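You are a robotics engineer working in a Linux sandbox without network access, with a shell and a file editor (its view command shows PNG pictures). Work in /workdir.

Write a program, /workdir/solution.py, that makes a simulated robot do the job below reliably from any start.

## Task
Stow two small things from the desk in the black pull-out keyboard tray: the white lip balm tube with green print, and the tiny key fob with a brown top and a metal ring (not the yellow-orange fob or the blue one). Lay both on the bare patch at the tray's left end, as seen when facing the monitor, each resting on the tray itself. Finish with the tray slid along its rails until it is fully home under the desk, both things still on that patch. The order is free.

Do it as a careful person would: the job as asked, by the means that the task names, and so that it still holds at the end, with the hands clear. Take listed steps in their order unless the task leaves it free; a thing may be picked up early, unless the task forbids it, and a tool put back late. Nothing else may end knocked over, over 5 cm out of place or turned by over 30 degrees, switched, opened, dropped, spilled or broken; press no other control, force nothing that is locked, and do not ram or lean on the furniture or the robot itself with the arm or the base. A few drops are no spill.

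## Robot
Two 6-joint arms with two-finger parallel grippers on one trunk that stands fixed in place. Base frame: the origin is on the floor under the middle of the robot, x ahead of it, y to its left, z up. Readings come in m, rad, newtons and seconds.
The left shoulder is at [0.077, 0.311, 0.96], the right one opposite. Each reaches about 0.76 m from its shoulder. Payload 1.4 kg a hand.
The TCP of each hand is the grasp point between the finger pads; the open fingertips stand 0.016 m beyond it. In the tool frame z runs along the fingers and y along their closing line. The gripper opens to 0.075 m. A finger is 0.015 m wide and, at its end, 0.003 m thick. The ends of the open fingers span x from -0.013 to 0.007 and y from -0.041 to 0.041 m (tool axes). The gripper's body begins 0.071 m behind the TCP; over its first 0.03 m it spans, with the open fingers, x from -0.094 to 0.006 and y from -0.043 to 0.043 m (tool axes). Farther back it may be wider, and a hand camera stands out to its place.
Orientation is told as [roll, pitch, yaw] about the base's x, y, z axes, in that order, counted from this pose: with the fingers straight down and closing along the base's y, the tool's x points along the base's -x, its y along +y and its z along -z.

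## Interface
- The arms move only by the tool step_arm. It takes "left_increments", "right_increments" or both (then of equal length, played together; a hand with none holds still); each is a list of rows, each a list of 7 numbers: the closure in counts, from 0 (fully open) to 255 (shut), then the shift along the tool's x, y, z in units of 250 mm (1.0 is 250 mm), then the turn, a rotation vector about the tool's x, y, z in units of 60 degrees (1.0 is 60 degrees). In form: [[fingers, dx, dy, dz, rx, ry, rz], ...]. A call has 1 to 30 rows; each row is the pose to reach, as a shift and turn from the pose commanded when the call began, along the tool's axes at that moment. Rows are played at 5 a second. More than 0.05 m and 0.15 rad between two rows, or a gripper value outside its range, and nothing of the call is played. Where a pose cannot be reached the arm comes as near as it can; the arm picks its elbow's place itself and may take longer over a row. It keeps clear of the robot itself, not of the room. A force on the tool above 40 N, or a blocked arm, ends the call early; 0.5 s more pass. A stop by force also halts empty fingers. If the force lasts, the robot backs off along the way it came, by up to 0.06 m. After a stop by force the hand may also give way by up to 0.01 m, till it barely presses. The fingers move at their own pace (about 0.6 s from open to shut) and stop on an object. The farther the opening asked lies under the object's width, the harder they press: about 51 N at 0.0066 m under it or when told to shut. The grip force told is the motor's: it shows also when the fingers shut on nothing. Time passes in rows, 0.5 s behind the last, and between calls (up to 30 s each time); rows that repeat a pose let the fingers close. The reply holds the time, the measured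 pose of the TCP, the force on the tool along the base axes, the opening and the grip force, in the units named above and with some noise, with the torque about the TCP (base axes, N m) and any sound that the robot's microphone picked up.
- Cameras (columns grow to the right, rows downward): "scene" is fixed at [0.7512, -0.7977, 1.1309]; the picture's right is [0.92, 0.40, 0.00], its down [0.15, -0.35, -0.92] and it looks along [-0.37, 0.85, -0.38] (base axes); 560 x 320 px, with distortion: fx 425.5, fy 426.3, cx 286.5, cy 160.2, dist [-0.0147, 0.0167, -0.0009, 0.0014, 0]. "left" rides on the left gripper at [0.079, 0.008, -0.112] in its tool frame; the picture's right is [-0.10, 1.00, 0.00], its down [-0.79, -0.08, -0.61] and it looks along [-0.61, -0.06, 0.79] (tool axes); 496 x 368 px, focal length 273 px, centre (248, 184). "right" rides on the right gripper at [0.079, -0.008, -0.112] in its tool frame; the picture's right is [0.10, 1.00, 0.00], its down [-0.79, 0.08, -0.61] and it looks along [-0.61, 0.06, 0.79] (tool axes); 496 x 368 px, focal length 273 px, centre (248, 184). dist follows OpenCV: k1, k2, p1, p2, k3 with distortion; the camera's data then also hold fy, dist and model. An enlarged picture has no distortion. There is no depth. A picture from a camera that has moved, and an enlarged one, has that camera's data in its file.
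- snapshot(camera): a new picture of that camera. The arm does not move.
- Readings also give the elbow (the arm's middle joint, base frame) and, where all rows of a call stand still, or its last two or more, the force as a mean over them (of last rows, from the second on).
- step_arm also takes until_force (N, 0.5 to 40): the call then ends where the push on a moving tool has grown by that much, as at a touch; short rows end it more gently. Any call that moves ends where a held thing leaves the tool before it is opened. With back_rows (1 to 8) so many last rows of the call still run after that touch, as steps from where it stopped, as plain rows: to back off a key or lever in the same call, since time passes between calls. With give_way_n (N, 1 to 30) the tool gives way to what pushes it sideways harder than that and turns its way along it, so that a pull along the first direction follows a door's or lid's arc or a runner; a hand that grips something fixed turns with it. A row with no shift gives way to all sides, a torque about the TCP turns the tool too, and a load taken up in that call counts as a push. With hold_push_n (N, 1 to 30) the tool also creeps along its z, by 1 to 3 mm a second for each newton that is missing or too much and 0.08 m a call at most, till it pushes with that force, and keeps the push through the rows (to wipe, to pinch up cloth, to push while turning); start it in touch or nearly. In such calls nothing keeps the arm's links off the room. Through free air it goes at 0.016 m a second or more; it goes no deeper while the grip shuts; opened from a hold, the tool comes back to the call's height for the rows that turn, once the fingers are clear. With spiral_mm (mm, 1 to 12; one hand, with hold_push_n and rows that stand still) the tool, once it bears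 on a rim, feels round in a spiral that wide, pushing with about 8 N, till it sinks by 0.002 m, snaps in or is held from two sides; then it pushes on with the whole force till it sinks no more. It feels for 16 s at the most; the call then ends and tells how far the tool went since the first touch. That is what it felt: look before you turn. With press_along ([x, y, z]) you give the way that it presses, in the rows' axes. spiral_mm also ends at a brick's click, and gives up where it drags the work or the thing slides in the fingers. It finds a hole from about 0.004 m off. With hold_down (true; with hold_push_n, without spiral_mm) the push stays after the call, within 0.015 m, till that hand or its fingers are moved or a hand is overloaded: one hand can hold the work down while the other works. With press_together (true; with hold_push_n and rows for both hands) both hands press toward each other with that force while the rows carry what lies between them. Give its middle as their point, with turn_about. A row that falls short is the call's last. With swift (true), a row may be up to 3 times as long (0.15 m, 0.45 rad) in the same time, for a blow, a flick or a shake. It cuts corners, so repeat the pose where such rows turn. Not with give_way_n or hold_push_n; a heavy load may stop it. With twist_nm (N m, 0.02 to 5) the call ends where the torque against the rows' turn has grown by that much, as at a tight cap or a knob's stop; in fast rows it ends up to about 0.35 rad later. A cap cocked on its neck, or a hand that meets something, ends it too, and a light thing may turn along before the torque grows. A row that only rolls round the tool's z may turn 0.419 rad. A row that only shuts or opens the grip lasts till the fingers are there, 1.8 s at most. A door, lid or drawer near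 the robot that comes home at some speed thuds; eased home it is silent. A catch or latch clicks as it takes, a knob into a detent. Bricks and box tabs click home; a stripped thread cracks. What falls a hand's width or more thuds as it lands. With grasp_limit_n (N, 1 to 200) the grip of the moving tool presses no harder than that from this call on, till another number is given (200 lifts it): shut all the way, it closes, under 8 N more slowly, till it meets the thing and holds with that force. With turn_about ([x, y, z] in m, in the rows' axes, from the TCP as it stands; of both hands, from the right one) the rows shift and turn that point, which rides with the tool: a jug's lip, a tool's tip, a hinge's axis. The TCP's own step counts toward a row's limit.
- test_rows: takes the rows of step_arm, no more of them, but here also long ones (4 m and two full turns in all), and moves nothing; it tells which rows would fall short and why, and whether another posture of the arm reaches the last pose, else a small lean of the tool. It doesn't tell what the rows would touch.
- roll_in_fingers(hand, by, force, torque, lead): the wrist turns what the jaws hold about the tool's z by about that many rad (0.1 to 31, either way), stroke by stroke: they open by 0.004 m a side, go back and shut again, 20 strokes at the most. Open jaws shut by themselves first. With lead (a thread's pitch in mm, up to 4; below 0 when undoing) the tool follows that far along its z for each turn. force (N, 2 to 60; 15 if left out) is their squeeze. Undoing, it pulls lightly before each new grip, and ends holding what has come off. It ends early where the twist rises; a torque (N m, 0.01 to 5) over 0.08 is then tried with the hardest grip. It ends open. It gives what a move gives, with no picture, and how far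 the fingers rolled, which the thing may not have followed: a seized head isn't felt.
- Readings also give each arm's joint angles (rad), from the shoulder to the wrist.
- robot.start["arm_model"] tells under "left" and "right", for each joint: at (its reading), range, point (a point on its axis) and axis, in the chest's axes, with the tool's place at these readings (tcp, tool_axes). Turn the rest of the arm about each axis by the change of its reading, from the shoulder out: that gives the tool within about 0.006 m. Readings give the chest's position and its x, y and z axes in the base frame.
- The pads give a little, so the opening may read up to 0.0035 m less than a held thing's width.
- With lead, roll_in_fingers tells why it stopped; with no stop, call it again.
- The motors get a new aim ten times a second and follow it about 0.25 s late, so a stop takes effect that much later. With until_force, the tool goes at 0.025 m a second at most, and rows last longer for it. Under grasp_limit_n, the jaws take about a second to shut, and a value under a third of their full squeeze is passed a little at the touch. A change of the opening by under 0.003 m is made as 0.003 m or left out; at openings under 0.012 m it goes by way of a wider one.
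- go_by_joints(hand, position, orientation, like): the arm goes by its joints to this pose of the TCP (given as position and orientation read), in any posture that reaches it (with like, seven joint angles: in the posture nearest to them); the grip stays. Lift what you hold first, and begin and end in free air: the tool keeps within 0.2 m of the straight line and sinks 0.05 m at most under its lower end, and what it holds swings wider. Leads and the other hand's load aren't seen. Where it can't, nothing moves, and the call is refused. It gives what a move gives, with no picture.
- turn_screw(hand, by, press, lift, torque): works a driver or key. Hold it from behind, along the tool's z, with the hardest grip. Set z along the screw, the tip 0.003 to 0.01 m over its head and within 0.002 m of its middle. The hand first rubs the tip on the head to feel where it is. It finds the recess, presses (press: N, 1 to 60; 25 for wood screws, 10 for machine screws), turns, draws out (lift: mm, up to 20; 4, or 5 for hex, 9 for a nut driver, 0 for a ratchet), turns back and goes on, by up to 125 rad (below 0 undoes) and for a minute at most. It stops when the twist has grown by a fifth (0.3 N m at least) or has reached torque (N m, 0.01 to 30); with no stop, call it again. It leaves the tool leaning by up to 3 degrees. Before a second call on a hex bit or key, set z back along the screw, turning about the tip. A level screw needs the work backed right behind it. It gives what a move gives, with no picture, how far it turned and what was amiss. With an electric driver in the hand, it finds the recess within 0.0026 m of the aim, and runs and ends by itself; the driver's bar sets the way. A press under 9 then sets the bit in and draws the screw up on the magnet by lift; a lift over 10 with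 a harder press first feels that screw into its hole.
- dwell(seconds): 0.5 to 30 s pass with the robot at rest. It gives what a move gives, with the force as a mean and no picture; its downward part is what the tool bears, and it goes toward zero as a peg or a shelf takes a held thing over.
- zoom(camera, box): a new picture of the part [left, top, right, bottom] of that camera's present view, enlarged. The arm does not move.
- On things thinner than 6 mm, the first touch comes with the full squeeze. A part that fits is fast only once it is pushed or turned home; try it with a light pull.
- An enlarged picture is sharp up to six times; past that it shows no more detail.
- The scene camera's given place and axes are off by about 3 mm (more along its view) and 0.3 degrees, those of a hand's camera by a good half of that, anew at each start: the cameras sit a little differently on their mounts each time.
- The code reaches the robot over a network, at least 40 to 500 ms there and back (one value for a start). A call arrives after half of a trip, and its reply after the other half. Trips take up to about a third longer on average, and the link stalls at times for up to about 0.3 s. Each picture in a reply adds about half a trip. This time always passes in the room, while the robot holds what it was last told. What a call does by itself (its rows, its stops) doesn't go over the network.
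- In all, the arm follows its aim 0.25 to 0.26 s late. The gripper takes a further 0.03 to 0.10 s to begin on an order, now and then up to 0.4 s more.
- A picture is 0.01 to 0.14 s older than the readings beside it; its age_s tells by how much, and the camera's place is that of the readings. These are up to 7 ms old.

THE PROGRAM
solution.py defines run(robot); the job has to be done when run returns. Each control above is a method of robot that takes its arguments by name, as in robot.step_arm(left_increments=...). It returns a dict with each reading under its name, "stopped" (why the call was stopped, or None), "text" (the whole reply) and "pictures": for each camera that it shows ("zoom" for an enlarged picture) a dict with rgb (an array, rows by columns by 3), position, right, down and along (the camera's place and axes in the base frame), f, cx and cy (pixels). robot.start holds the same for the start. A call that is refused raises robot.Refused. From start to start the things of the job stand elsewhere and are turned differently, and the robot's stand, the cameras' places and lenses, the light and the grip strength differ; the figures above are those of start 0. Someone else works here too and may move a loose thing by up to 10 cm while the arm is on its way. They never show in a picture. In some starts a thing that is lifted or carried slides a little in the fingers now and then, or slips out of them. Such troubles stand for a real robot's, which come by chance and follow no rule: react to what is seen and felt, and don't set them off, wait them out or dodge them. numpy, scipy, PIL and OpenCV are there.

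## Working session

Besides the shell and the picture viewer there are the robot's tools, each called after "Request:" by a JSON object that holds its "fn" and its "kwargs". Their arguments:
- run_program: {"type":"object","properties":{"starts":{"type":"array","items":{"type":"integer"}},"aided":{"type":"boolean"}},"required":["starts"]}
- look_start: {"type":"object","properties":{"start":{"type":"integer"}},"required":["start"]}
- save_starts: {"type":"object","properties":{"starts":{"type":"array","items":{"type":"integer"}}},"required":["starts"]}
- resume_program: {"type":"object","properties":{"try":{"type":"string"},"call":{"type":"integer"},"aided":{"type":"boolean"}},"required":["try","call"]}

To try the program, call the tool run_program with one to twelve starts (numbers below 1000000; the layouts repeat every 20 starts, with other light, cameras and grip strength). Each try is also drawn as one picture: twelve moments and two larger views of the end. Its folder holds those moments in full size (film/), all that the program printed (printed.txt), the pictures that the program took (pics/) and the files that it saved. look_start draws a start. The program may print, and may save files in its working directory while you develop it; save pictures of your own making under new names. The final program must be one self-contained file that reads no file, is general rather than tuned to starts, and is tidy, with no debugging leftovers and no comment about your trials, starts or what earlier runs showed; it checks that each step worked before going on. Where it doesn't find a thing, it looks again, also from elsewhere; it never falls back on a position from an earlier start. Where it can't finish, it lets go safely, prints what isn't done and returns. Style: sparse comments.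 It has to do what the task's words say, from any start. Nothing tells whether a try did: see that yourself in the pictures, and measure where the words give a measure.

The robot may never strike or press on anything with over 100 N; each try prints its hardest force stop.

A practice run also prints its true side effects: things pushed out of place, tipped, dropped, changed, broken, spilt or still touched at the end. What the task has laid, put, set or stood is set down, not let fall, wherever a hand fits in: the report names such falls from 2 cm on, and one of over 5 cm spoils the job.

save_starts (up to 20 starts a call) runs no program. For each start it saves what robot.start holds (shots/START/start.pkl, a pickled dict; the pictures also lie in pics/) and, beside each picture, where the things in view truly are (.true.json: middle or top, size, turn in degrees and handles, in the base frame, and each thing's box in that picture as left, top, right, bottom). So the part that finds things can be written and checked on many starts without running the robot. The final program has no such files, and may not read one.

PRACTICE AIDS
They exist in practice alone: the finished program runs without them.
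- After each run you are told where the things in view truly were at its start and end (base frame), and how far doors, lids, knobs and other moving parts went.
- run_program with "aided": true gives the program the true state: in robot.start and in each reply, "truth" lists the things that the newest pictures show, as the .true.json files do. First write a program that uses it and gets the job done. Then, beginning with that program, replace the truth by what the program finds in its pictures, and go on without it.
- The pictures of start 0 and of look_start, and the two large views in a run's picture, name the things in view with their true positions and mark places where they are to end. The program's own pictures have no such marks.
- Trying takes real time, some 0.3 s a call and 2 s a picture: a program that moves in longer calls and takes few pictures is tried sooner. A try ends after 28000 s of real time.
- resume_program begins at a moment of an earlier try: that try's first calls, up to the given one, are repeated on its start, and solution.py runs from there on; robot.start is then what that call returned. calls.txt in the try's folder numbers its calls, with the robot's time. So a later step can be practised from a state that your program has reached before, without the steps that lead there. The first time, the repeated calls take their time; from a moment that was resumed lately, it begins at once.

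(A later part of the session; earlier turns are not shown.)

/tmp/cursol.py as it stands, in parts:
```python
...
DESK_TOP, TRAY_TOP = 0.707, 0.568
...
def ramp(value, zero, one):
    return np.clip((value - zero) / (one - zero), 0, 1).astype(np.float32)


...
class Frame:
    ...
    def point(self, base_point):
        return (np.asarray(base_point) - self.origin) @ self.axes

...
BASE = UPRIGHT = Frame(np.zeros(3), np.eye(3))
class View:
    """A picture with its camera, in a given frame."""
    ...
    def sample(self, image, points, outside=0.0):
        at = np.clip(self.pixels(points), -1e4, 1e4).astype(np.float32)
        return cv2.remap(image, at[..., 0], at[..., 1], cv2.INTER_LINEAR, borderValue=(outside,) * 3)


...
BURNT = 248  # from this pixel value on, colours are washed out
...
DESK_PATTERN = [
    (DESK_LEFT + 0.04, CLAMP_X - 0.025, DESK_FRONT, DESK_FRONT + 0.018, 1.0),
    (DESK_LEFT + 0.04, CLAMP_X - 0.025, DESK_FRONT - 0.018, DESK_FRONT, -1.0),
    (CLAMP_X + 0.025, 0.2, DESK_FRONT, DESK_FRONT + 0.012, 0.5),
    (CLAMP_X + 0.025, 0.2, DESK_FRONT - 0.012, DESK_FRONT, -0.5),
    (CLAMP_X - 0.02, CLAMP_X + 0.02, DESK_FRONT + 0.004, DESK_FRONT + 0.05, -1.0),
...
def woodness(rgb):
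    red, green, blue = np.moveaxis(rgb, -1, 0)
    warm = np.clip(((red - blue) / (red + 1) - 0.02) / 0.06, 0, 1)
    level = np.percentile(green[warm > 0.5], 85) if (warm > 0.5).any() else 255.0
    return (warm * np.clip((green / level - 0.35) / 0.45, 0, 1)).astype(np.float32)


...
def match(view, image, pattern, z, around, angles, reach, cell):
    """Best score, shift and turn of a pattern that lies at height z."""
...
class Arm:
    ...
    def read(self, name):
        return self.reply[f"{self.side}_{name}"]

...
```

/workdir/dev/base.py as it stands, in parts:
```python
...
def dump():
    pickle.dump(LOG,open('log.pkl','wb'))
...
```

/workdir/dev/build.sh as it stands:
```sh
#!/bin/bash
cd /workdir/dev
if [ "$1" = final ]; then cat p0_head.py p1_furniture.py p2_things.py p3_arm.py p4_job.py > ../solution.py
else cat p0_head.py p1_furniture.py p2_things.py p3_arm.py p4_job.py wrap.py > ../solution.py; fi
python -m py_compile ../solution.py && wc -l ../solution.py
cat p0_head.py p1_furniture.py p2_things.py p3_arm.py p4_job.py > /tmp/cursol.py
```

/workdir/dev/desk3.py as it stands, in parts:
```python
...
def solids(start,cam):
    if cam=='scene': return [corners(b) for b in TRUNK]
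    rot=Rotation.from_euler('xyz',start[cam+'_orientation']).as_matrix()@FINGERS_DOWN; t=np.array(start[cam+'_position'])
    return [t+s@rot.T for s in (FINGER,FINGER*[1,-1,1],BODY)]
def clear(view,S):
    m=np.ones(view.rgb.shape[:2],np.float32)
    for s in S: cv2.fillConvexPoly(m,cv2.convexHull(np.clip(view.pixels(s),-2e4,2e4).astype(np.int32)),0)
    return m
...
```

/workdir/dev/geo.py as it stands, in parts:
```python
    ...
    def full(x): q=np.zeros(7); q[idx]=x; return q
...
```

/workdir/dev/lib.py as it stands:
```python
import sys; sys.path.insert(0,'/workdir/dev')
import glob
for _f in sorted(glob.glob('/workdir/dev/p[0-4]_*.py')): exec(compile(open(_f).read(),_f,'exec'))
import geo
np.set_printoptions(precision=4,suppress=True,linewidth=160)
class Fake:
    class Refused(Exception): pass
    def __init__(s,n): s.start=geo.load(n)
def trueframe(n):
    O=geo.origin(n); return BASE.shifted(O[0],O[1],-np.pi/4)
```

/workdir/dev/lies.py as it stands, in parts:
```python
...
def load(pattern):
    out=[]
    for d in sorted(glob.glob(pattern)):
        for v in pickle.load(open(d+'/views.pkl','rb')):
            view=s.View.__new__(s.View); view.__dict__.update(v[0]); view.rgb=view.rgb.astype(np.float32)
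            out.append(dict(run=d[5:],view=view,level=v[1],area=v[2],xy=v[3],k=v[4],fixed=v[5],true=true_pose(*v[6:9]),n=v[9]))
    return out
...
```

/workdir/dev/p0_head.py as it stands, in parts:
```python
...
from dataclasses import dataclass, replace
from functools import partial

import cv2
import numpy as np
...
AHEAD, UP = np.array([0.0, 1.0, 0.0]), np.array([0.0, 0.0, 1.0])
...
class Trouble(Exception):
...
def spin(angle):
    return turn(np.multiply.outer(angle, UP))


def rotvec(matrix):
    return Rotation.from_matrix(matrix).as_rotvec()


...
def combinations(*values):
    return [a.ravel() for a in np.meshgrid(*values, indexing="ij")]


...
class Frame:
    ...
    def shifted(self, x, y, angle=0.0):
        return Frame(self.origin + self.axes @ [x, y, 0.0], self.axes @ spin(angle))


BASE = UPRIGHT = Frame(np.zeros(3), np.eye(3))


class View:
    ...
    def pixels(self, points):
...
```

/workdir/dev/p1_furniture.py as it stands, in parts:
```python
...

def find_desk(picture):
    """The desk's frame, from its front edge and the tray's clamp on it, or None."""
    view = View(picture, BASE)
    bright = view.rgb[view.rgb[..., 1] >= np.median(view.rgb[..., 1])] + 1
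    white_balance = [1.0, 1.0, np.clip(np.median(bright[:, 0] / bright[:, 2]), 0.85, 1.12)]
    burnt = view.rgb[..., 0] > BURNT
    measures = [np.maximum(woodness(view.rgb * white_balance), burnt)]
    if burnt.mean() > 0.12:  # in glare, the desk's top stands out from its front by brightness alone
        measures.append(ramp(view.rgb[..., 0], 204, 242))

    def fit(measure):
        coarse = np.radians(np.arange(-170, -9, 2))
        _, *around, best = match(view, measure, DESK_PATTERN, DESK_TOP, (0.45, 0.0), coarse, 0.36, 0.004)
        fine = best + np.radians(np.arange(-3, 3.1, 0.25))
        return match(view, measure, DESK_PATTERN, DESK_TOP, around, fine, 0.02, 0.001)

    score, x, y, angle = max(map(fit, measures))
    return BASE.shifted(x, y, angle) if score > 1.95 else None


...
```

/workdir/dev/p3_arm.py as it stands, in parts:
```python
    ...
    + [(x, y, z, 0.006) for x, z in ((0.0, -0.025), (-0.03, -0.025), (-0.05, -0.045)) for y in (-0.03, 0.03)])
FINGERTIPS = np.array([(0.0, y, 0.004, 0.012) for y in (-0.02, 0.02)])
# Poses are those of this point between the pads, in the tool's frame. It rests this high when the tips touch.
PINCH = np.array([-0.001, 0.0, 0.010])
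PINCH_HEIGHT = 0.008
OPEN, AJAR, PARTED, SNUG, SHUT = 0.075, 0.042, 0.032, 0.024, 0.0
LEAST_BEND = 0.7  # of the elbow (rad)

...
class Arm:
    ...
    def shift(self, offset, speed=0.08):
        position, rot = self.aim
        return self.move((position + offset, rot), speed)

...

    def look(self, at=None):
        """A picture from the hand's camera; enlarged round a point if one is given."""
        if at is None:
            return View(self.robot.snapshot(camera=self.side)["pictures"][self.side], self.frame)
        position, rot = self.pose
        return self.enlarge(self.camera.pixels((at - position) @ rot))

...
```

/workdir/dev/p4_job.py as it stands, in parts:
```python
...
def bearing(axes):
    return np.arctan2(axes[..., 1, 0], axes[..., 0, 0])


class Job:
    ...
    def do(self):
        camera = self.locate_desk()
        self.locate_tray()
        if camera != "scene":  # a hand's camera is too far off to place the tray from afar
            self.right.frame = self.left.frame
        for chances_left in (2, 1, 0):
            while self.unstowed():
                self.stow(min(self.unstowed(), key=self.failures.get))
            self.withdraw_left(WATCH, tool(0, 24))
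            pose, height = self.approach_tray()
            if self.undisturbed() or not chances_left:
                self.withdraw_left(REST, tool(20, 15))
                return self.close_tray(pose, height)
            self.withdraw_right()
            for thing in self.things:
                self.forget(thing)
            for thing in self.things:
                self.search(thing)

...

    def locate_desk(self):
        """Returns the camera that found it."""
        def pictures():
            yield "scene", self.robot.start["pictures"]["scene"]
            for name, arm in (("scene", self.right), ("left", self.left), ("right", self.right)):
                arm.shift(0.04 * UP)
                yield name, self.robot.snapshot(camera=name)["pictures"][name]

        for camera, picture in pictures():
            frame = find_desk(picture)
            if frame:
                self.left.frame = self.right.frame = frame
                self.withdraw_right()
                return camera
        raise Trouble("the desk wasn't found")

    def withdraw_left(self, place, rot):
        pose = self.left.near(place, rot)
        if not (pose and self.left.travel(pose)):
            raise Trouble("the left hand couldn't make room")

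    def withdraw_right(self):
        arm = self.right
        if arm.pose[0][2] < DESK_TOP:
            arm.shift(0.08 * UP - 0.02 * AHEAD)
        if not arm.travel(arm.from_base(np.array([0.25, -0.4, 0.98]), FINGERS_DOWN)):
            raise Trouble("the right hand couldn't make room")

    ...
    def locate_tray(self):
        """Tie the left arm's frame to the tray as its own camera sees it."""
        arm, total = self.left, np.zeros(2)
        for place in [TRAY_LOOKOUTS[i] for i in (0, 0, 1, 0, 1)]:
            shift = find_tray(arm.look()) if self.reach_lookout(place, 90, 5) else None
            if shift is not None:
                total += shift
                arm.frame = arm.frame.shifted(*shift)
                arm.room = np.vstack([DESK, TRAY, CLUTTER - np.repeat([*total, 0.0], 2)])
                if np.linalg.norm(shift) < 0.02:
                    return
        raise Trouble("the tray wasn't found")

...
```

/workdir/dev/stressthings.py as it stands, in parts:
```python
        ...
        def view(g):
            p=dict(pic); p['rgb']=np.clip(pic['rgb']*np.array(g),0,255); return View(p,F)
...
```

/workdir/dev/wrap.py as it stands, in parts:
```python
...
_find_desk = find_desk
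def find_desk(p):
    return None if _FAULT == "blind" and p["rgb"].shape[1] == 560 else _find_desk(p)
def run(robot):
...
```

View /tmp/masks.png

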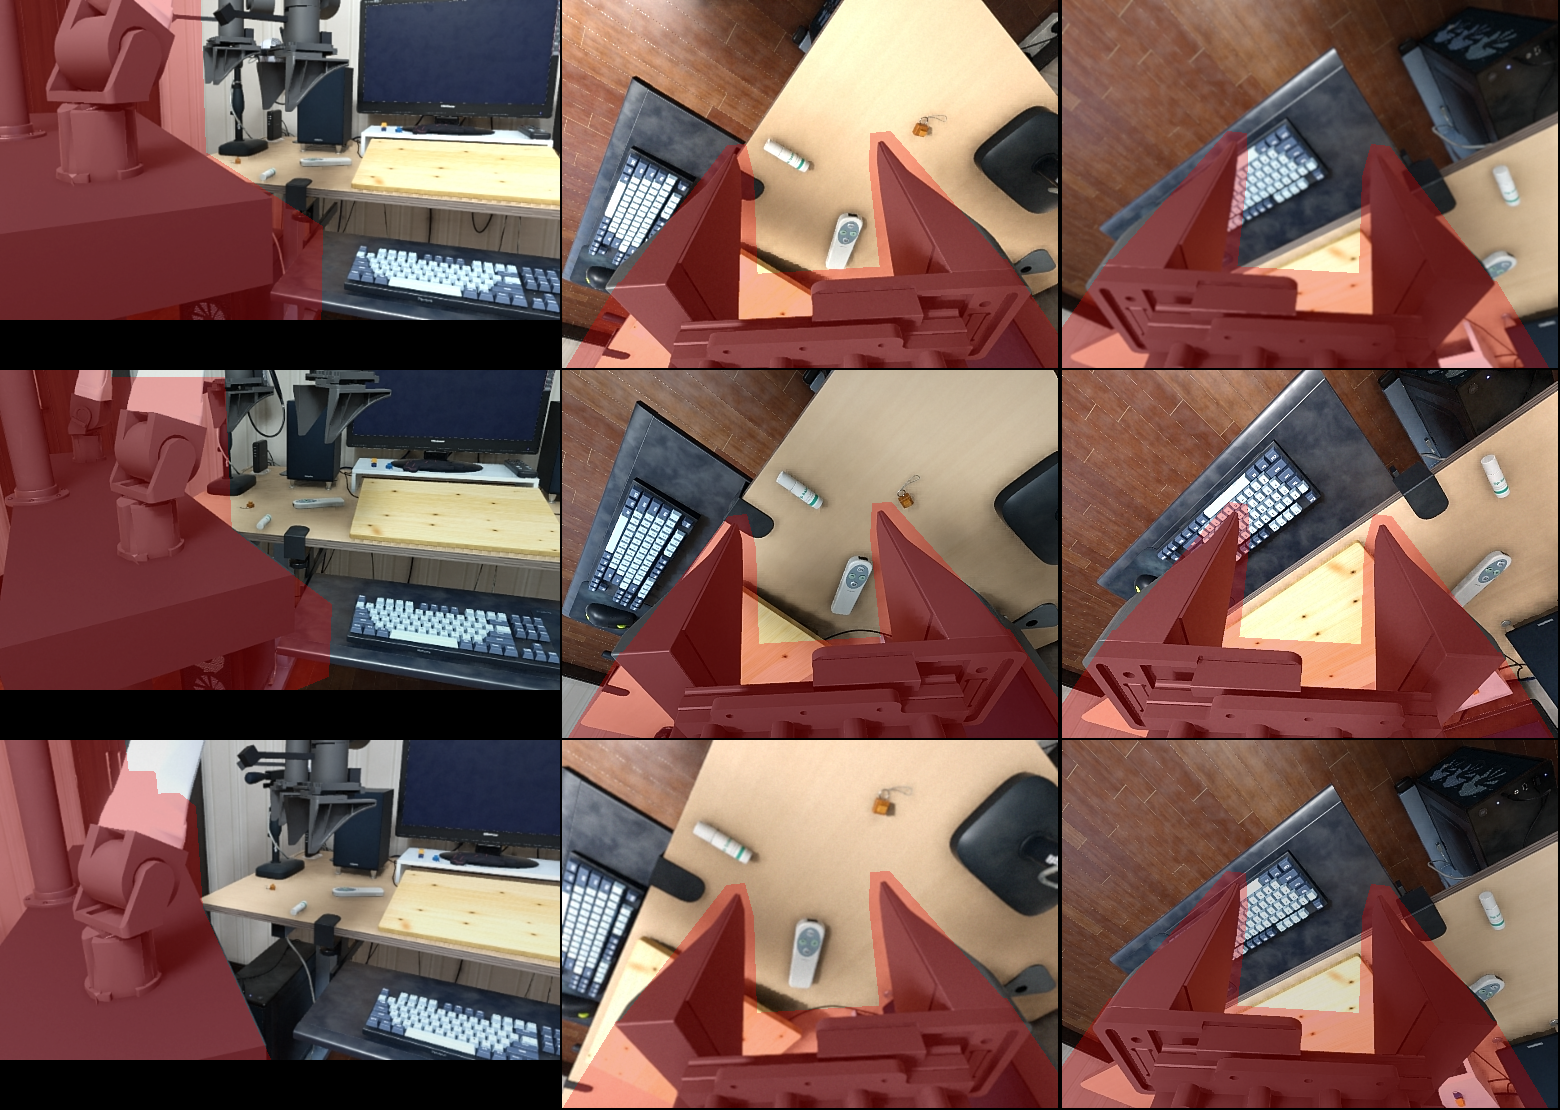

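```bash
cd /workdir/dev; cat > desk4.py <<'E'
exec(open('/workdir/dev/desk3.py').read().split("if __name__")[0])
def fit(view,measure):
    coarse = np.radians(np.arange(-170, -9, 2))
    _, *around, best = match(view, measure, DESK_PATTERN, DESK_TOP, (0.45, 0.0), coarse, 0.36, 0.004)
    fine = best + np.radians(np.arange(-3, 3.1, 0.25))
    return match(view, measure, DESK_PATTERN, DESK_TOP, around, fine, 0.02, 0.001)
def measures(view):
    bright = view.rgb[view.rgb[..., 1] >= np.median(view.rgb[..., 1])] + 1
    white_balance = [1.0, 1.0, np.clip(np.median(bright[:, 0] / bright[:, 2]), 0.85, 1.12)]
    burnt = view.rgb[..., 0] > BURNT
    M = [np.maximum(woodness(view.rgb * white_balance), burnt)]
    if burnt.mean() > 0.12: M.append(ramp(view.rgb[..., 0], 204, 242))
    return M
def one(n):
    st=geo.load(n); F=trueframe(n%20); out=[]
    for cam in ('scene','left','right'):
        v=View(st['pictures'][cam],BASE); m=clear(v,solids(st,cam)); M=measures(v)
        for mk in (np.ones_like(m),m):
            s,x,y,a=max(fit(v,(0.5+(k-0.5)*mk).astype(np.float32)) for k in M)
            out.append((s,*F.point([x,y,0])[:2],np.degrees(a)+45))
    return n,out
if __name__=='__main__':
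    R=Pool(2).map(one,sorted(map(int,os.listdir('/workdir/shots')))); pickle.dump(R,open('/tmp/desk4.pkl','wb'))
E
time python3 desk4.py; cat > /tmp/an.py <<'E'
import pickle,numpy as np
np.set_printoptions(precision=3,suppress=True,linewidth=200)
R=pickle.load(open('/tmp/desk4.pkl','rb')); K=np.array([r[0] for r in R]); A=np.array([r[1] for r in R])
for i,nm in enumerate(['scene','scene m','left','left m','right','right m']):
    a=A[:,i]; ok=(np.hypot(a[:,1],a[:,2])<(0.03 if i<2 else 0.06))&(abs(a[:,3])<(2.5 if i<2 else 9))
    print(nm,'ok',ok.sum(),'of',len(ok),'scores ok',np.percentile(a[ok,0],[0,1,5,25,50]),'bad',np.sort(a[~ok,0])[::-1][:8], 'err95',np.percentile(abs(a[ok,1:]),95,axis=0))
for j in np.argsort(A[:,0,0])[:8]: print(K[j],A[j].round(2).tolist())
E
python3 /tmp/an.py
```

```text
Still running in the background as job /tmp/bash_jobs.1000/2e71f97b69de (pid 16542).
```

```bash
cat /tmp/bash_jobs.1000/2e71f97b69de/std*
```

```text
real	11m16.538s
user	19m48.129s
sys	1m58.283s
scene ok 234 of 239 scores ok [1.721 2.13  2.231 2.386 2.479] bad [2.545 2.438 2.408 2.288 2.083] err95 [0.018 0.017 0.75 ]
scene m ok 234 of 239 scores ok [1.549 2.074 2.155 2.384 2.471] bad [2.545 2.438 2.408 2.288 1.86 ] err95 [0.018 0.017 0.75 ]
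left ok 134 of 239 scores ok [1.49  1.551 1.676 1.86  2.041] bad [2.429 2.332 2.315 2.298 2.283 2.251 2.217 2.209] err95 [0.037 0.035 5.087]
left m ok 200 of 239 scores ok [1.192 1.431 1.576 1.849 2.024] bad [2.024 1.864 1.805 1.763 1.762 1.738 1.727 1.691] err95 [0.037 0.038 5.075]
right ok 210 of 239 scores ok [1.483 1.593 1.857 2.094 2.275] bad [2.673 2.652 2.606 2.571 2.557 2.542 2.504 2.455] err95 [0.023 0.038 5.25 ]
right m ok 230 of 239 scores ok [1.413 1.494 1.635 1.828 2.004] bad [1.882 1.864 1.722 1.467 1.421 1.364 1.147 1.121] err95 [0.025 0.038 5.25 ]
5011 [[1.72, -0.01, -0.01, 0.0], [1.55, -0.01, -0.01, 0.0], [2.08, 0.19, 0.18, 29.5], [1.45, -0.0, 0.02, 3.5], [1.77, -0.01, 0.02, -4.0], [1.76, -0.01, 0.02, -4.0]]
6095 [[2.07, 0.0, -0.01, -0.25], [1.99, 0.0, -0.01, 0.0], [2.21, 0.0, 0.03, 3.25], [2.11, 0.0, 0.03, 3.25], [2.1, 0.08, 0.0, -5.0], [2.0, -0.01, 0.01, -5.5]]
6010 [[2.08, 0.01, -0.03, -0.5], [1.86, 0.01, -0.03, -0.5], [2.13, 0.15, 0.2, 31.25], [2.29, -0.02, 0.0, -0.25], [2.74, 0.01, 0.02, -2.75], [1.95, -0.02, 0.02, -2.75]]
6001 [[2.11, 0.01, -0.0, 0.0], [2.11, 0.01, -0.0, 0.0], [1.93, 0.19, 0.15, 30.0], [1.54, 0.0, 0.0, 0.25], [1.89, 0.0, 0.01, -1.75], [1.41, -0.01, 0.01, -1.75]]
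2050 [[2.17, -0.01, 0.01, 0.5], [2.09, -0.01, 0.01, 0.5], [2.16, -0.02, 0.0, -0.25], [2.18, -0.02, 0.0, -0.5], [2.13, 0.01, 0.03, -2.25], [1.92, 0.01, 0.03, -2.25]]
2043 [[2.19, 0.0, 0.0, 0.0], [2.14, 0.0, 0.0, 0.0], [2.13, -0.01, 0.01, 1.0], [2.08, -0.01, 0.01, -0.5], [2.25, -0.05, -0.01, -0.75], [1.77, -0.02, -0.01, -0.75]]
2049 [[2.19, 0.0, -0.0, 0.5], [2.16, 0.0, -0.0, 0.5], [2.02, 0.02, -0.02, -1.5], [2.18, 0.02, -0.02, -1.5], [2.28, 0.11, -0.04, -2.75], [2.13, 0.01, -0.04, -2.5]]
2051 [[2.21, -0.02, 0.01, -1.0], [2.21, -0.02, 0.01, -1.0], [1.93, 0.19, 0.19, 30.25], [1.5, -0.05, 0.05, 14.0], [1.78, -0.01, 0.02, -2.75], [1.8, -0.01, 0.02, -2.75]]
```

```bash
cat >> /tmp/an.py <<'E'
print('scene off'); a=A[:,0]
for j in np.flatnonzero((np.hypot(a[:,1],a[:,2])>0.03)|(abs(a[:,3])>2.5)): print(K[j],A[j,[0,3,5]].round(3).tolist())
for d,t in ((0.05,7),(0.06,9),(0.07,10),(0.08,12)):
  for p,q in ((0,3),(0,5),(3,5)):
    ag=(np.hypot(*(A[:,p,1:3]-A[:,q,1:3]).T)<d)&(abs(A[:,p,3]-A[:,q,3])<t)
    m=A[:,p] if p==0 else (A[:,p]+A[:,q])/2
    print(d,t,p,q,ag.sum(),'max err',np.hypot(m[ag,1],m[ag,2]).max().round(3),abs(m[ag,3]).max())
for i in (3,5):
    a=A[:,i]; ok=(np.hypot(a[:,1],a[:,2])<0.06)&(abs(a[:,3])<9)
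    print(i); print(np.column_stack([K,a])[~ok].round(2)[:14])
E
python3 /tmp/an.py | tail -n +15
```

```text
scene off
22 [[2.438, 0.031, -0.016, 0.5], [1.959, 0.006, -0.001, -1.5], [2.457, -0.004, 0.021, -1.75]]
1015 [[2.288, -0.028, 0.021, -1.0], [1.579, -0.063, 0.056, 13.75], [1.508, -0.005, 0.013, -2.5]]
6010 [[2.083, 0.01, -0.029, -0.5], [2.289, -0.019, 0.002, -0.25], [1.954, -0.016, 0.023, -2.75]]
6027 [[2.545, -0.029, 0.011, -0.25], [1.163, -0.066, 0.059, 20.75], [1.454, 0.017, -0.035, -4.75]]
6064 [[2.408, -0.053, 0.015, -1.0], [2.195, -0.012, -0.003, -1.5], [2.618, 0.012, -0.002, 1.25]]
0.05 7 0 3 185 max err 0.055 1.25
0.05 7 0 5 216 max err 0.035 1.25
0.05 7 3 5 160 max err 0.078 5.5
0.06 9 0 3 199 max err 0.055 1.25
0.06 9 0 5 225 max err 0.035 1.25
0.06 9 3 5 185 max err 0.078 5.5
0.07 10 0 3 208 max err 0.055 1.25
0.07 10 0 5 231 max err 0.055 1.25
0.07 10 3 5 199 max err 0.078 8.0
0.08 12 0 3 212 max err 0.055 1.25
0.08 12 0 5 235 max err 0.055 1.25
0.08 12 3 5 212 max err 0.078 8.500000000000004
3
[[   7.      1.63   -0.09    0.02    3.75]
 [   9.      1.73   -0.09   -0.01   -1.75]
 [  11.      1.44   -0.06    0.04   10.25]
 [  14.      1.64   -0.07    0.04   12.5 ]
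 [  17.      1.1     0.09    0.12   10.75]
 [  20.      1.86   -0.06    0.02    7.75]
 [ 717.      2.02   -0.06   -0.03   -1.5 ]
 [ 827.      1.17    0.14    0.1    10.5 ]
 [1001.      1.76   -0.08    0.02    5.5 ]
 [1015.      1.58   -0.06    0.06   13.75]
 [2000.      1.11   -0.4     0.43 -101.  ]
 [2003.      1.67   -0.09    0.02    4.25]
 [2007.      1.76   -0.08    0.02    6.  ]
 [2009.      1.54   -0.07    0.02    7.5 ]]
5
[[   9.      1.42   -0.06   -0.04   -1.5 ]
 [  21.      1.36   -0.06    0.02    0.25]
 [ 710.      1.15   -0.09    0.07  -11.25]
 [ 717.      1.72   -0.05    0.03   -1.5 ]
 [1016.      1.47   -0.08    0.     -1.75]
 [2015.      0.95    0.1     0.02   -2.75]
 [2036.      1.88   -0.08    0.     -1.75]
 [2056.      1.12    0.14    0.01   -5.  ]
 [6083.      1.86   -0.06   -0.01   -0.75]]
```

```bash
cd /workdir/dev; cat > /tmp/s.py <<'E'
exec(open('/workdir/dev/desk4.py').read().split("def one")[0])
from PIL import Image
W=Image.new('RGB',(1700,330*4))
for r,n in enumerate((6064,6010,22,6027)):
    st=geo.load(n); v=View(st['pictures']['scene'],BASE); F=trueframe(n%20); M=measures(v)
    print(n,v.position,[np.round(fit(v,m),3) for m in M],F.origin)
    W.paste(Image.fromarray(v.rgb.astype(np.uint8)),(0,330*r))
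    W.paste(Image.fromarray((M[0]*255).astype(np.uint8)),(565,330*r))
    vv=View(st['pictures']['scene'],F); x,y=np.meshgrid(np.arange(-0.45,0.39,0.0015),np.arange(0.33,-0.15,-0.0015))
    o=vv.sample(vv.rgb,np.stack([x,y,np.full(x.shape,DESK_TOP)],-1)).astype(np.uint8).copy()
    for b in DESK_PATTERN: cv2.rectangle(o,(int((b[0]+.45)/.0015),int((.33-b[2])/.0015)),(int((b[1]+.45)/.0015),int((.33-b[3])/.0015)),(0,255,0) if b[4]>0 else (255,0,0),1)
    W.paste(Image.fromarray(o),(1130,330*r))
W.save('/tmp/off.png')
E
python3 /tmp/s.py
```

```text
6064 [ 1.2481 -1.3579  1.1589] [array([ 2.408,  0.389, -0.071, -0.803])] [ 0.416 -0.119  0.   ]
6010 [ 0.0803 -0.7465  0.9159] [array([ 2.083,  0.402, -0.076, -0.794])] [ 0.416 -0.048  0.   ]
22 [ 0.7713 -1.0866  1.1458] [array([ 2.438,  0.392, -0.116, -0.777])] [ 0.381 -0.083  0.   ]
6027 [ 0.8185 -0.7436  0.9791] [array([ 2.545,  0.474, -0.019, -0.79 ])] [ 0.487 -0.048  0.   ]
```

View /tmp/off.png

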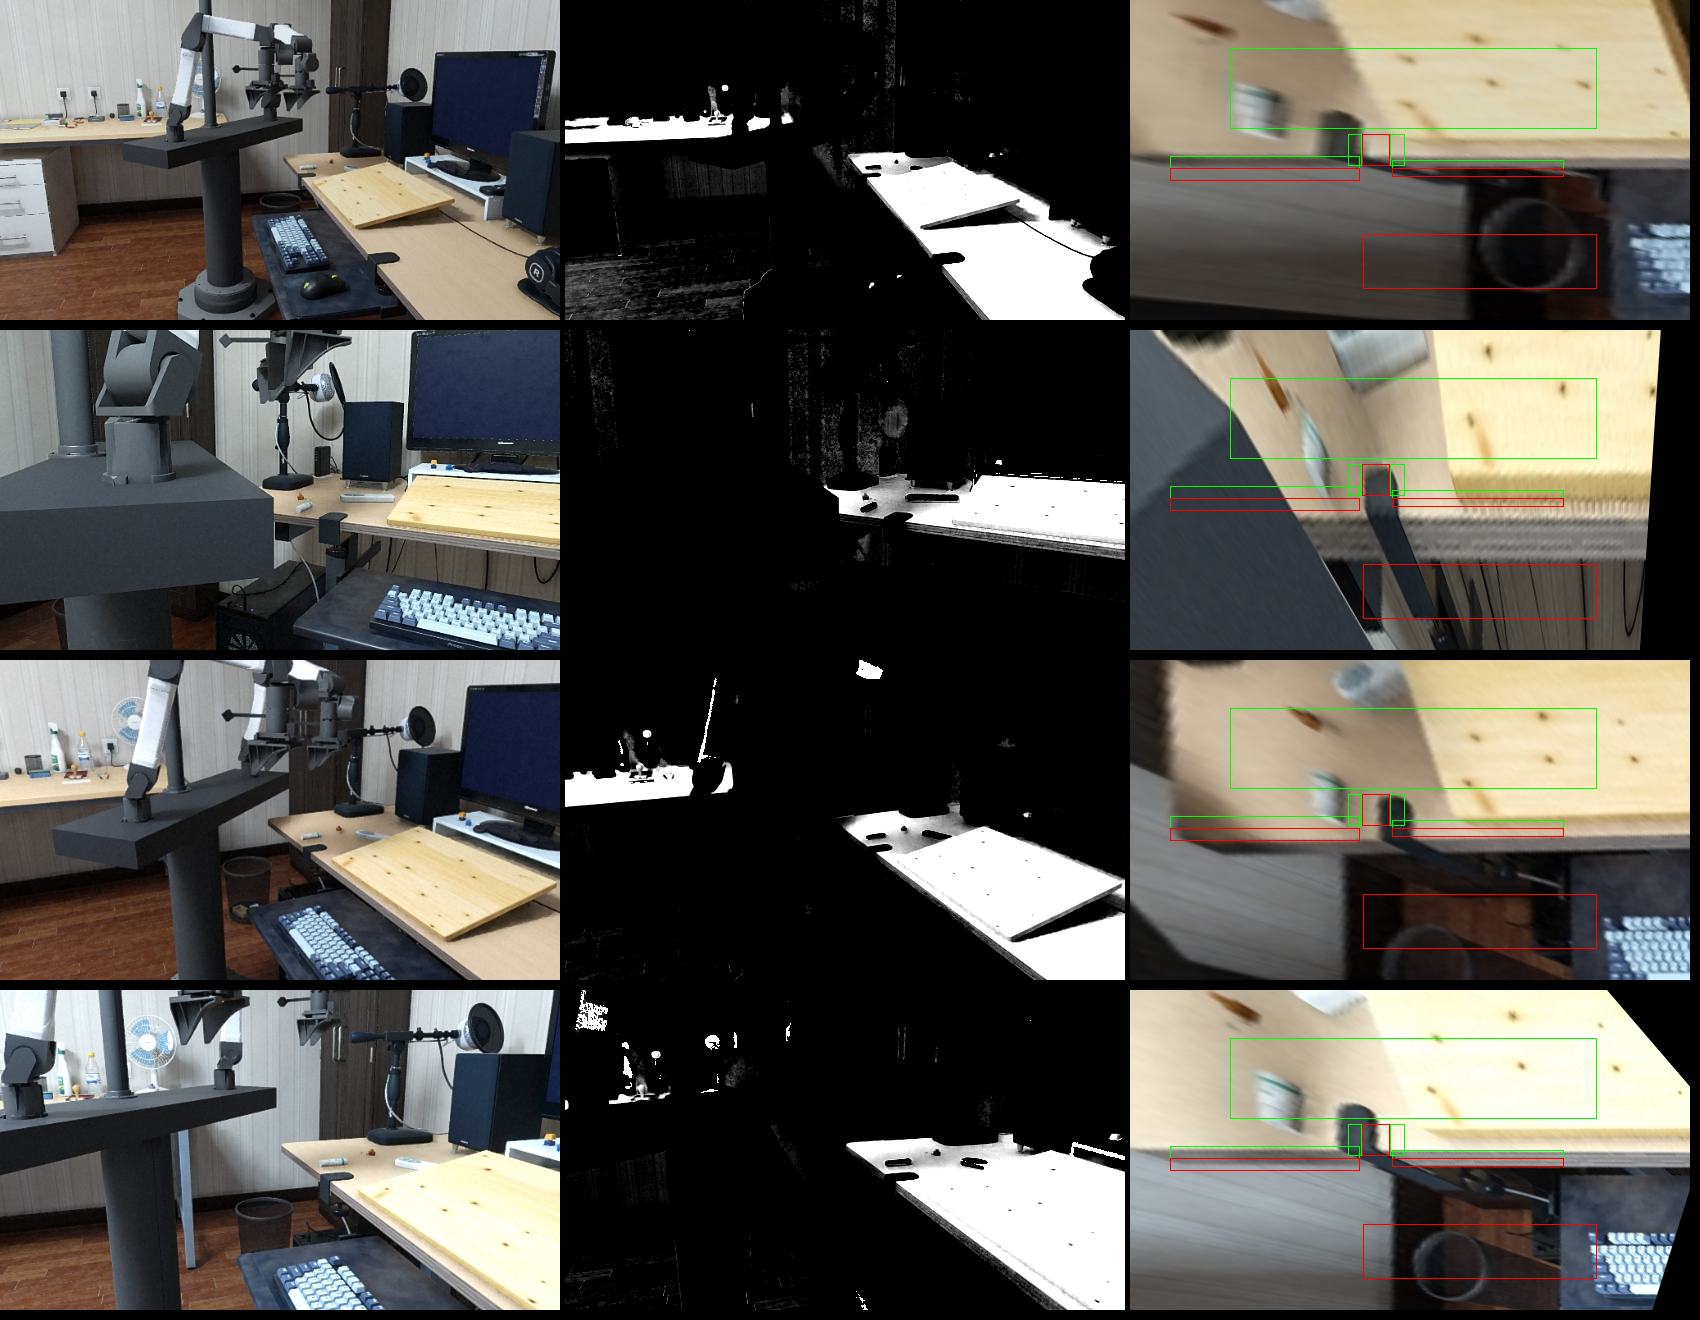

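```bash
cd /workdir/dev; python3 - <<'E'
import re
def sub(f,a,b):
    s=open(f).read(); assert s.count(a)==1,(f,a,s.count(a)); open(f,'w').write(s.replace(a,b))
sub('p0_head.py','from functools import partial\n','from functools import partial\nfrom itertools import permutations\n')
sub('p0_head.py','''        return Frame(self.origin + self.axes @ [x, y, 0.0], self.axes @ spin(angle))
''','''        return Frame(self.origin + self.axes @ [x, y, 0.0], self.axes @ spin(angle))

    def resembles(self, other):
        angle = np.linalg.norm(rotvec(self.axes.T @ other.axes))
        return np.linalg.norm(self.origin - other.origin) < 0.07 and angle < np.radians(10)
''')
sub('p1_furniture.py','''def find_desk(picture):
    """The desk's frame, from its front edge and the tray's clamp on it, or None."""''','''def find_desk(picture, hidden):
    """The desk's frame, from its front edge and the tray's clamp on it, and the score of that fit."""''')
sub('p1_furniture.py','''    def fit(measure):
        coarse''','''    def fit(measure):
        measure = np.where(hidden, np.float32(0.5), measure)
        coarse''')
sub('p1_furniture.py','''    return BASE.shifted(x, y, angle) if score > 1.95 else None''','''    return BASE.shifted(x, y, angle), score''')
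sub('p3_arm.py','''FINGERTIPS = np.array([(0.0, y, 0.004, 0.012) for y in (-0.02, 0.02)])
''','''FINGERTIPS = np.array([(0.0, y, 0.004, 0.012) for y in (-0.02, 0.02)])
# The corners of an open finger and of the gripper's body.
FINGER = np.array([(x, y, 0.018) for x in (-0.013, 0.009) for y in (0.034, 0.044)]
                  + [(x, y, -0.071) for x in (-0.094, 0.012) for y in (0.034, 0.056)])
PALM = np.column_stack(combinations([-0.094, 0.012], [-0.056, 0.056], [-0.101, -0.066]))
''')
sub('p3_arm.py','''    def look(self, at=None):
''','''    def silhouette(self):
        """The pixels that the open hand covers in its own camera."""
        covered = np.zeros(self.camera.rgb.shape[:2], np.uint8)
        for corners in (FINGER, FINGER * [1, -1, 1], PALM):
            outline = np.clip(self.camera.pixels(corners - PINCH), -2e4, 2e4).astype(np.int32)
            cv2.fillConvexPoly(covered, cv2.convexHull(outline), 1)
        return covered > 0

    def look(self, at=None):
''')
sub('p4_job.py','''        camera = self.locate_desk()
        self.locate_tray()
        if camera != "scene":  # a hand's camera is too far off to place the tray from afar
            self.right.frame = self.left.frame
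''','''        self.left.frame = self.right.frame = self.locate_desk()
        self.withdraw_right()
        offset = self.locate_tray()
        share = ramp(np.linalg.norm(offset), 0.02, 0.045)  # a small offset may be the left arm's own
        self.right.frame = self.right.frame.shifted(*share * offset)
''')
s=open('p4_job.py').read()
a=s.index('    def locate_desk(self):'); b=s.index('    def withdraw_left(')
s=s[:a]+'''    def locate_desk(self):
        """Its frame: a clear fit in the fixed camera, or else one that a second camera bears out."""
        hidden = {"scene": False, "right": self.right.silhouette(), "left": self.left.silhouette()}

        def pictures():
            yield from ((camera, self.robot.start["pictures"][camera]) for camera in hidden)
            for camera in 2 * list(hidden):
                (self.left if camera == "left" else self.right).shift(0.03 * UP)
                yield camera, self.robot.snapshot(camera=camera)["pictures"][camera]

        frames = dict.fromkeys(hidden)
        for camera, picture in pictures():
            frame, score = find_desk(picture, hidden[camera])
            if camera == "scene" and score > 1.95:
                return frame
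            if score > 1.1:
                frames[camera] = frame
            for first, second in permutations(filter(None, frames.values()), 2):
                if first.resembles(second):
                    return first
        raise Trouble("the desk wasn't found")

'''+s[b:]
open('p4_job.py','w').write(s)
sub('p4_job.py','''        """Tie the left arm's frame to the tray as its own camera sees it."""''','''        """Tie the left arm's frame to the tray as its own camera sees it. Returns how far that moved the frame."""''')
sub('p4_job.py','''                if np.linalg.norm(shift) < 0.02:
                    return
''','''                if np.linalg.norm(shift) < 0.02:
                    return total
''')
sub('wrap.py','''def find_desk(p):
    return None if _FAULT == "blind" and p["rgb"].shape[1] == 560 else _find_desk(p)''','''def find_desk(p, hidden):
    r = (BASE, 0.0) if _FAULT == "blind" and p["rgb"].shape[1] == 560 else _find_desk(p, hidden)
    print("find_desk", p["rgb"].shape[1], r[0].origin, np.degrees(bearing(r[0].axes)), r[1])
    return r''')
E
grep -n "combinations(" p*.py | head -3
cat > desk5.py <<'E'
exec(open('/workdir/dev/lib.py').read())
import os
from multiprocessing import Pool
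cv2.setNumThreads(1)
_fd=find_desk; MODE=[0]; C={}
def find_desk(p,h):
    k=id(p)
    if k not in C: C[k]=_fd(p,h)
    f,s=C[k]
    if p['rgb'].shape[1]==560:
        if MODE[0]==1: s=min(s,1.9)
        if MODE[0]==2: s=0
    return f,s
def one(n):
    r=Fake(n); F=trueframe(n%20); out=[]; C.clear()
    for MODE[0] in (0,1,2):
        j=Job(r)
        try: f=j.locate_desk(); out.append((*F.point(f.origin)[:2],np.degrees(bearing(F.axes.T@f.axes))))
        except AttributeError: out.append((np.nan,)*3)
    return n,out
if __name__=='__main__':
    R=Pool(2).map(one,sorted(map(int,os.listdir('/workdir/shots'))))
    K=np.array([r[0] for r in R]); A=np.array([r[1] for r in R])
    for i,nm in enumerate(('normal','scene doubtful','scene blind')):
        a=A[:,i]; ok=~np.isnan(a[:,0]); d=np.hypot(a[ok,0],a[ok,1])
        print(nm,'found from the start pictures',ok.sum(),'of',len(ok),'dist',np.percentile(d,[50,95,100]),'angle',np.percentile(abs(a[ok,2]),[50,95,100]),'not',K[~ok][:12])
E
time python3 desk5.py
```

```text
p0_head.py:59:def combinations(*values):
p2_things.py:133:    SPOTS = np.column_stack(combinations([0.018, 0.012, 0.0, -0.016],
p2_things.py:190:    SPOTS = np.column_stack(combinations([-0.024, -0.018, -0.008, 0.02], [-0.033, -0.04, -0.02]))
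normal found from the start pictures 239 of 239 dist [0.0087 0.0255 0.0548] angle [0.25 0.75 1.25] not []
scene doubtful found from the start pictures 239 of 239 dist [0.0087 0.0258 0.0729] angle [0.25  0.775 1.5  ] not []
scene blind found from the start pictures 199 of 239 dist [0.0207 0.0443 0.0729] angle [2.5   5.275 6.75 ] not [   7   11   14   17   21  710  711  827 1001 1015 1016 2000]
real	5m16.427s
user	9m24.566s
sys	0m52.899s
```

```bash
cd /workdir; dev/build.sh dev
```

```text
1388 ../solution.py
```

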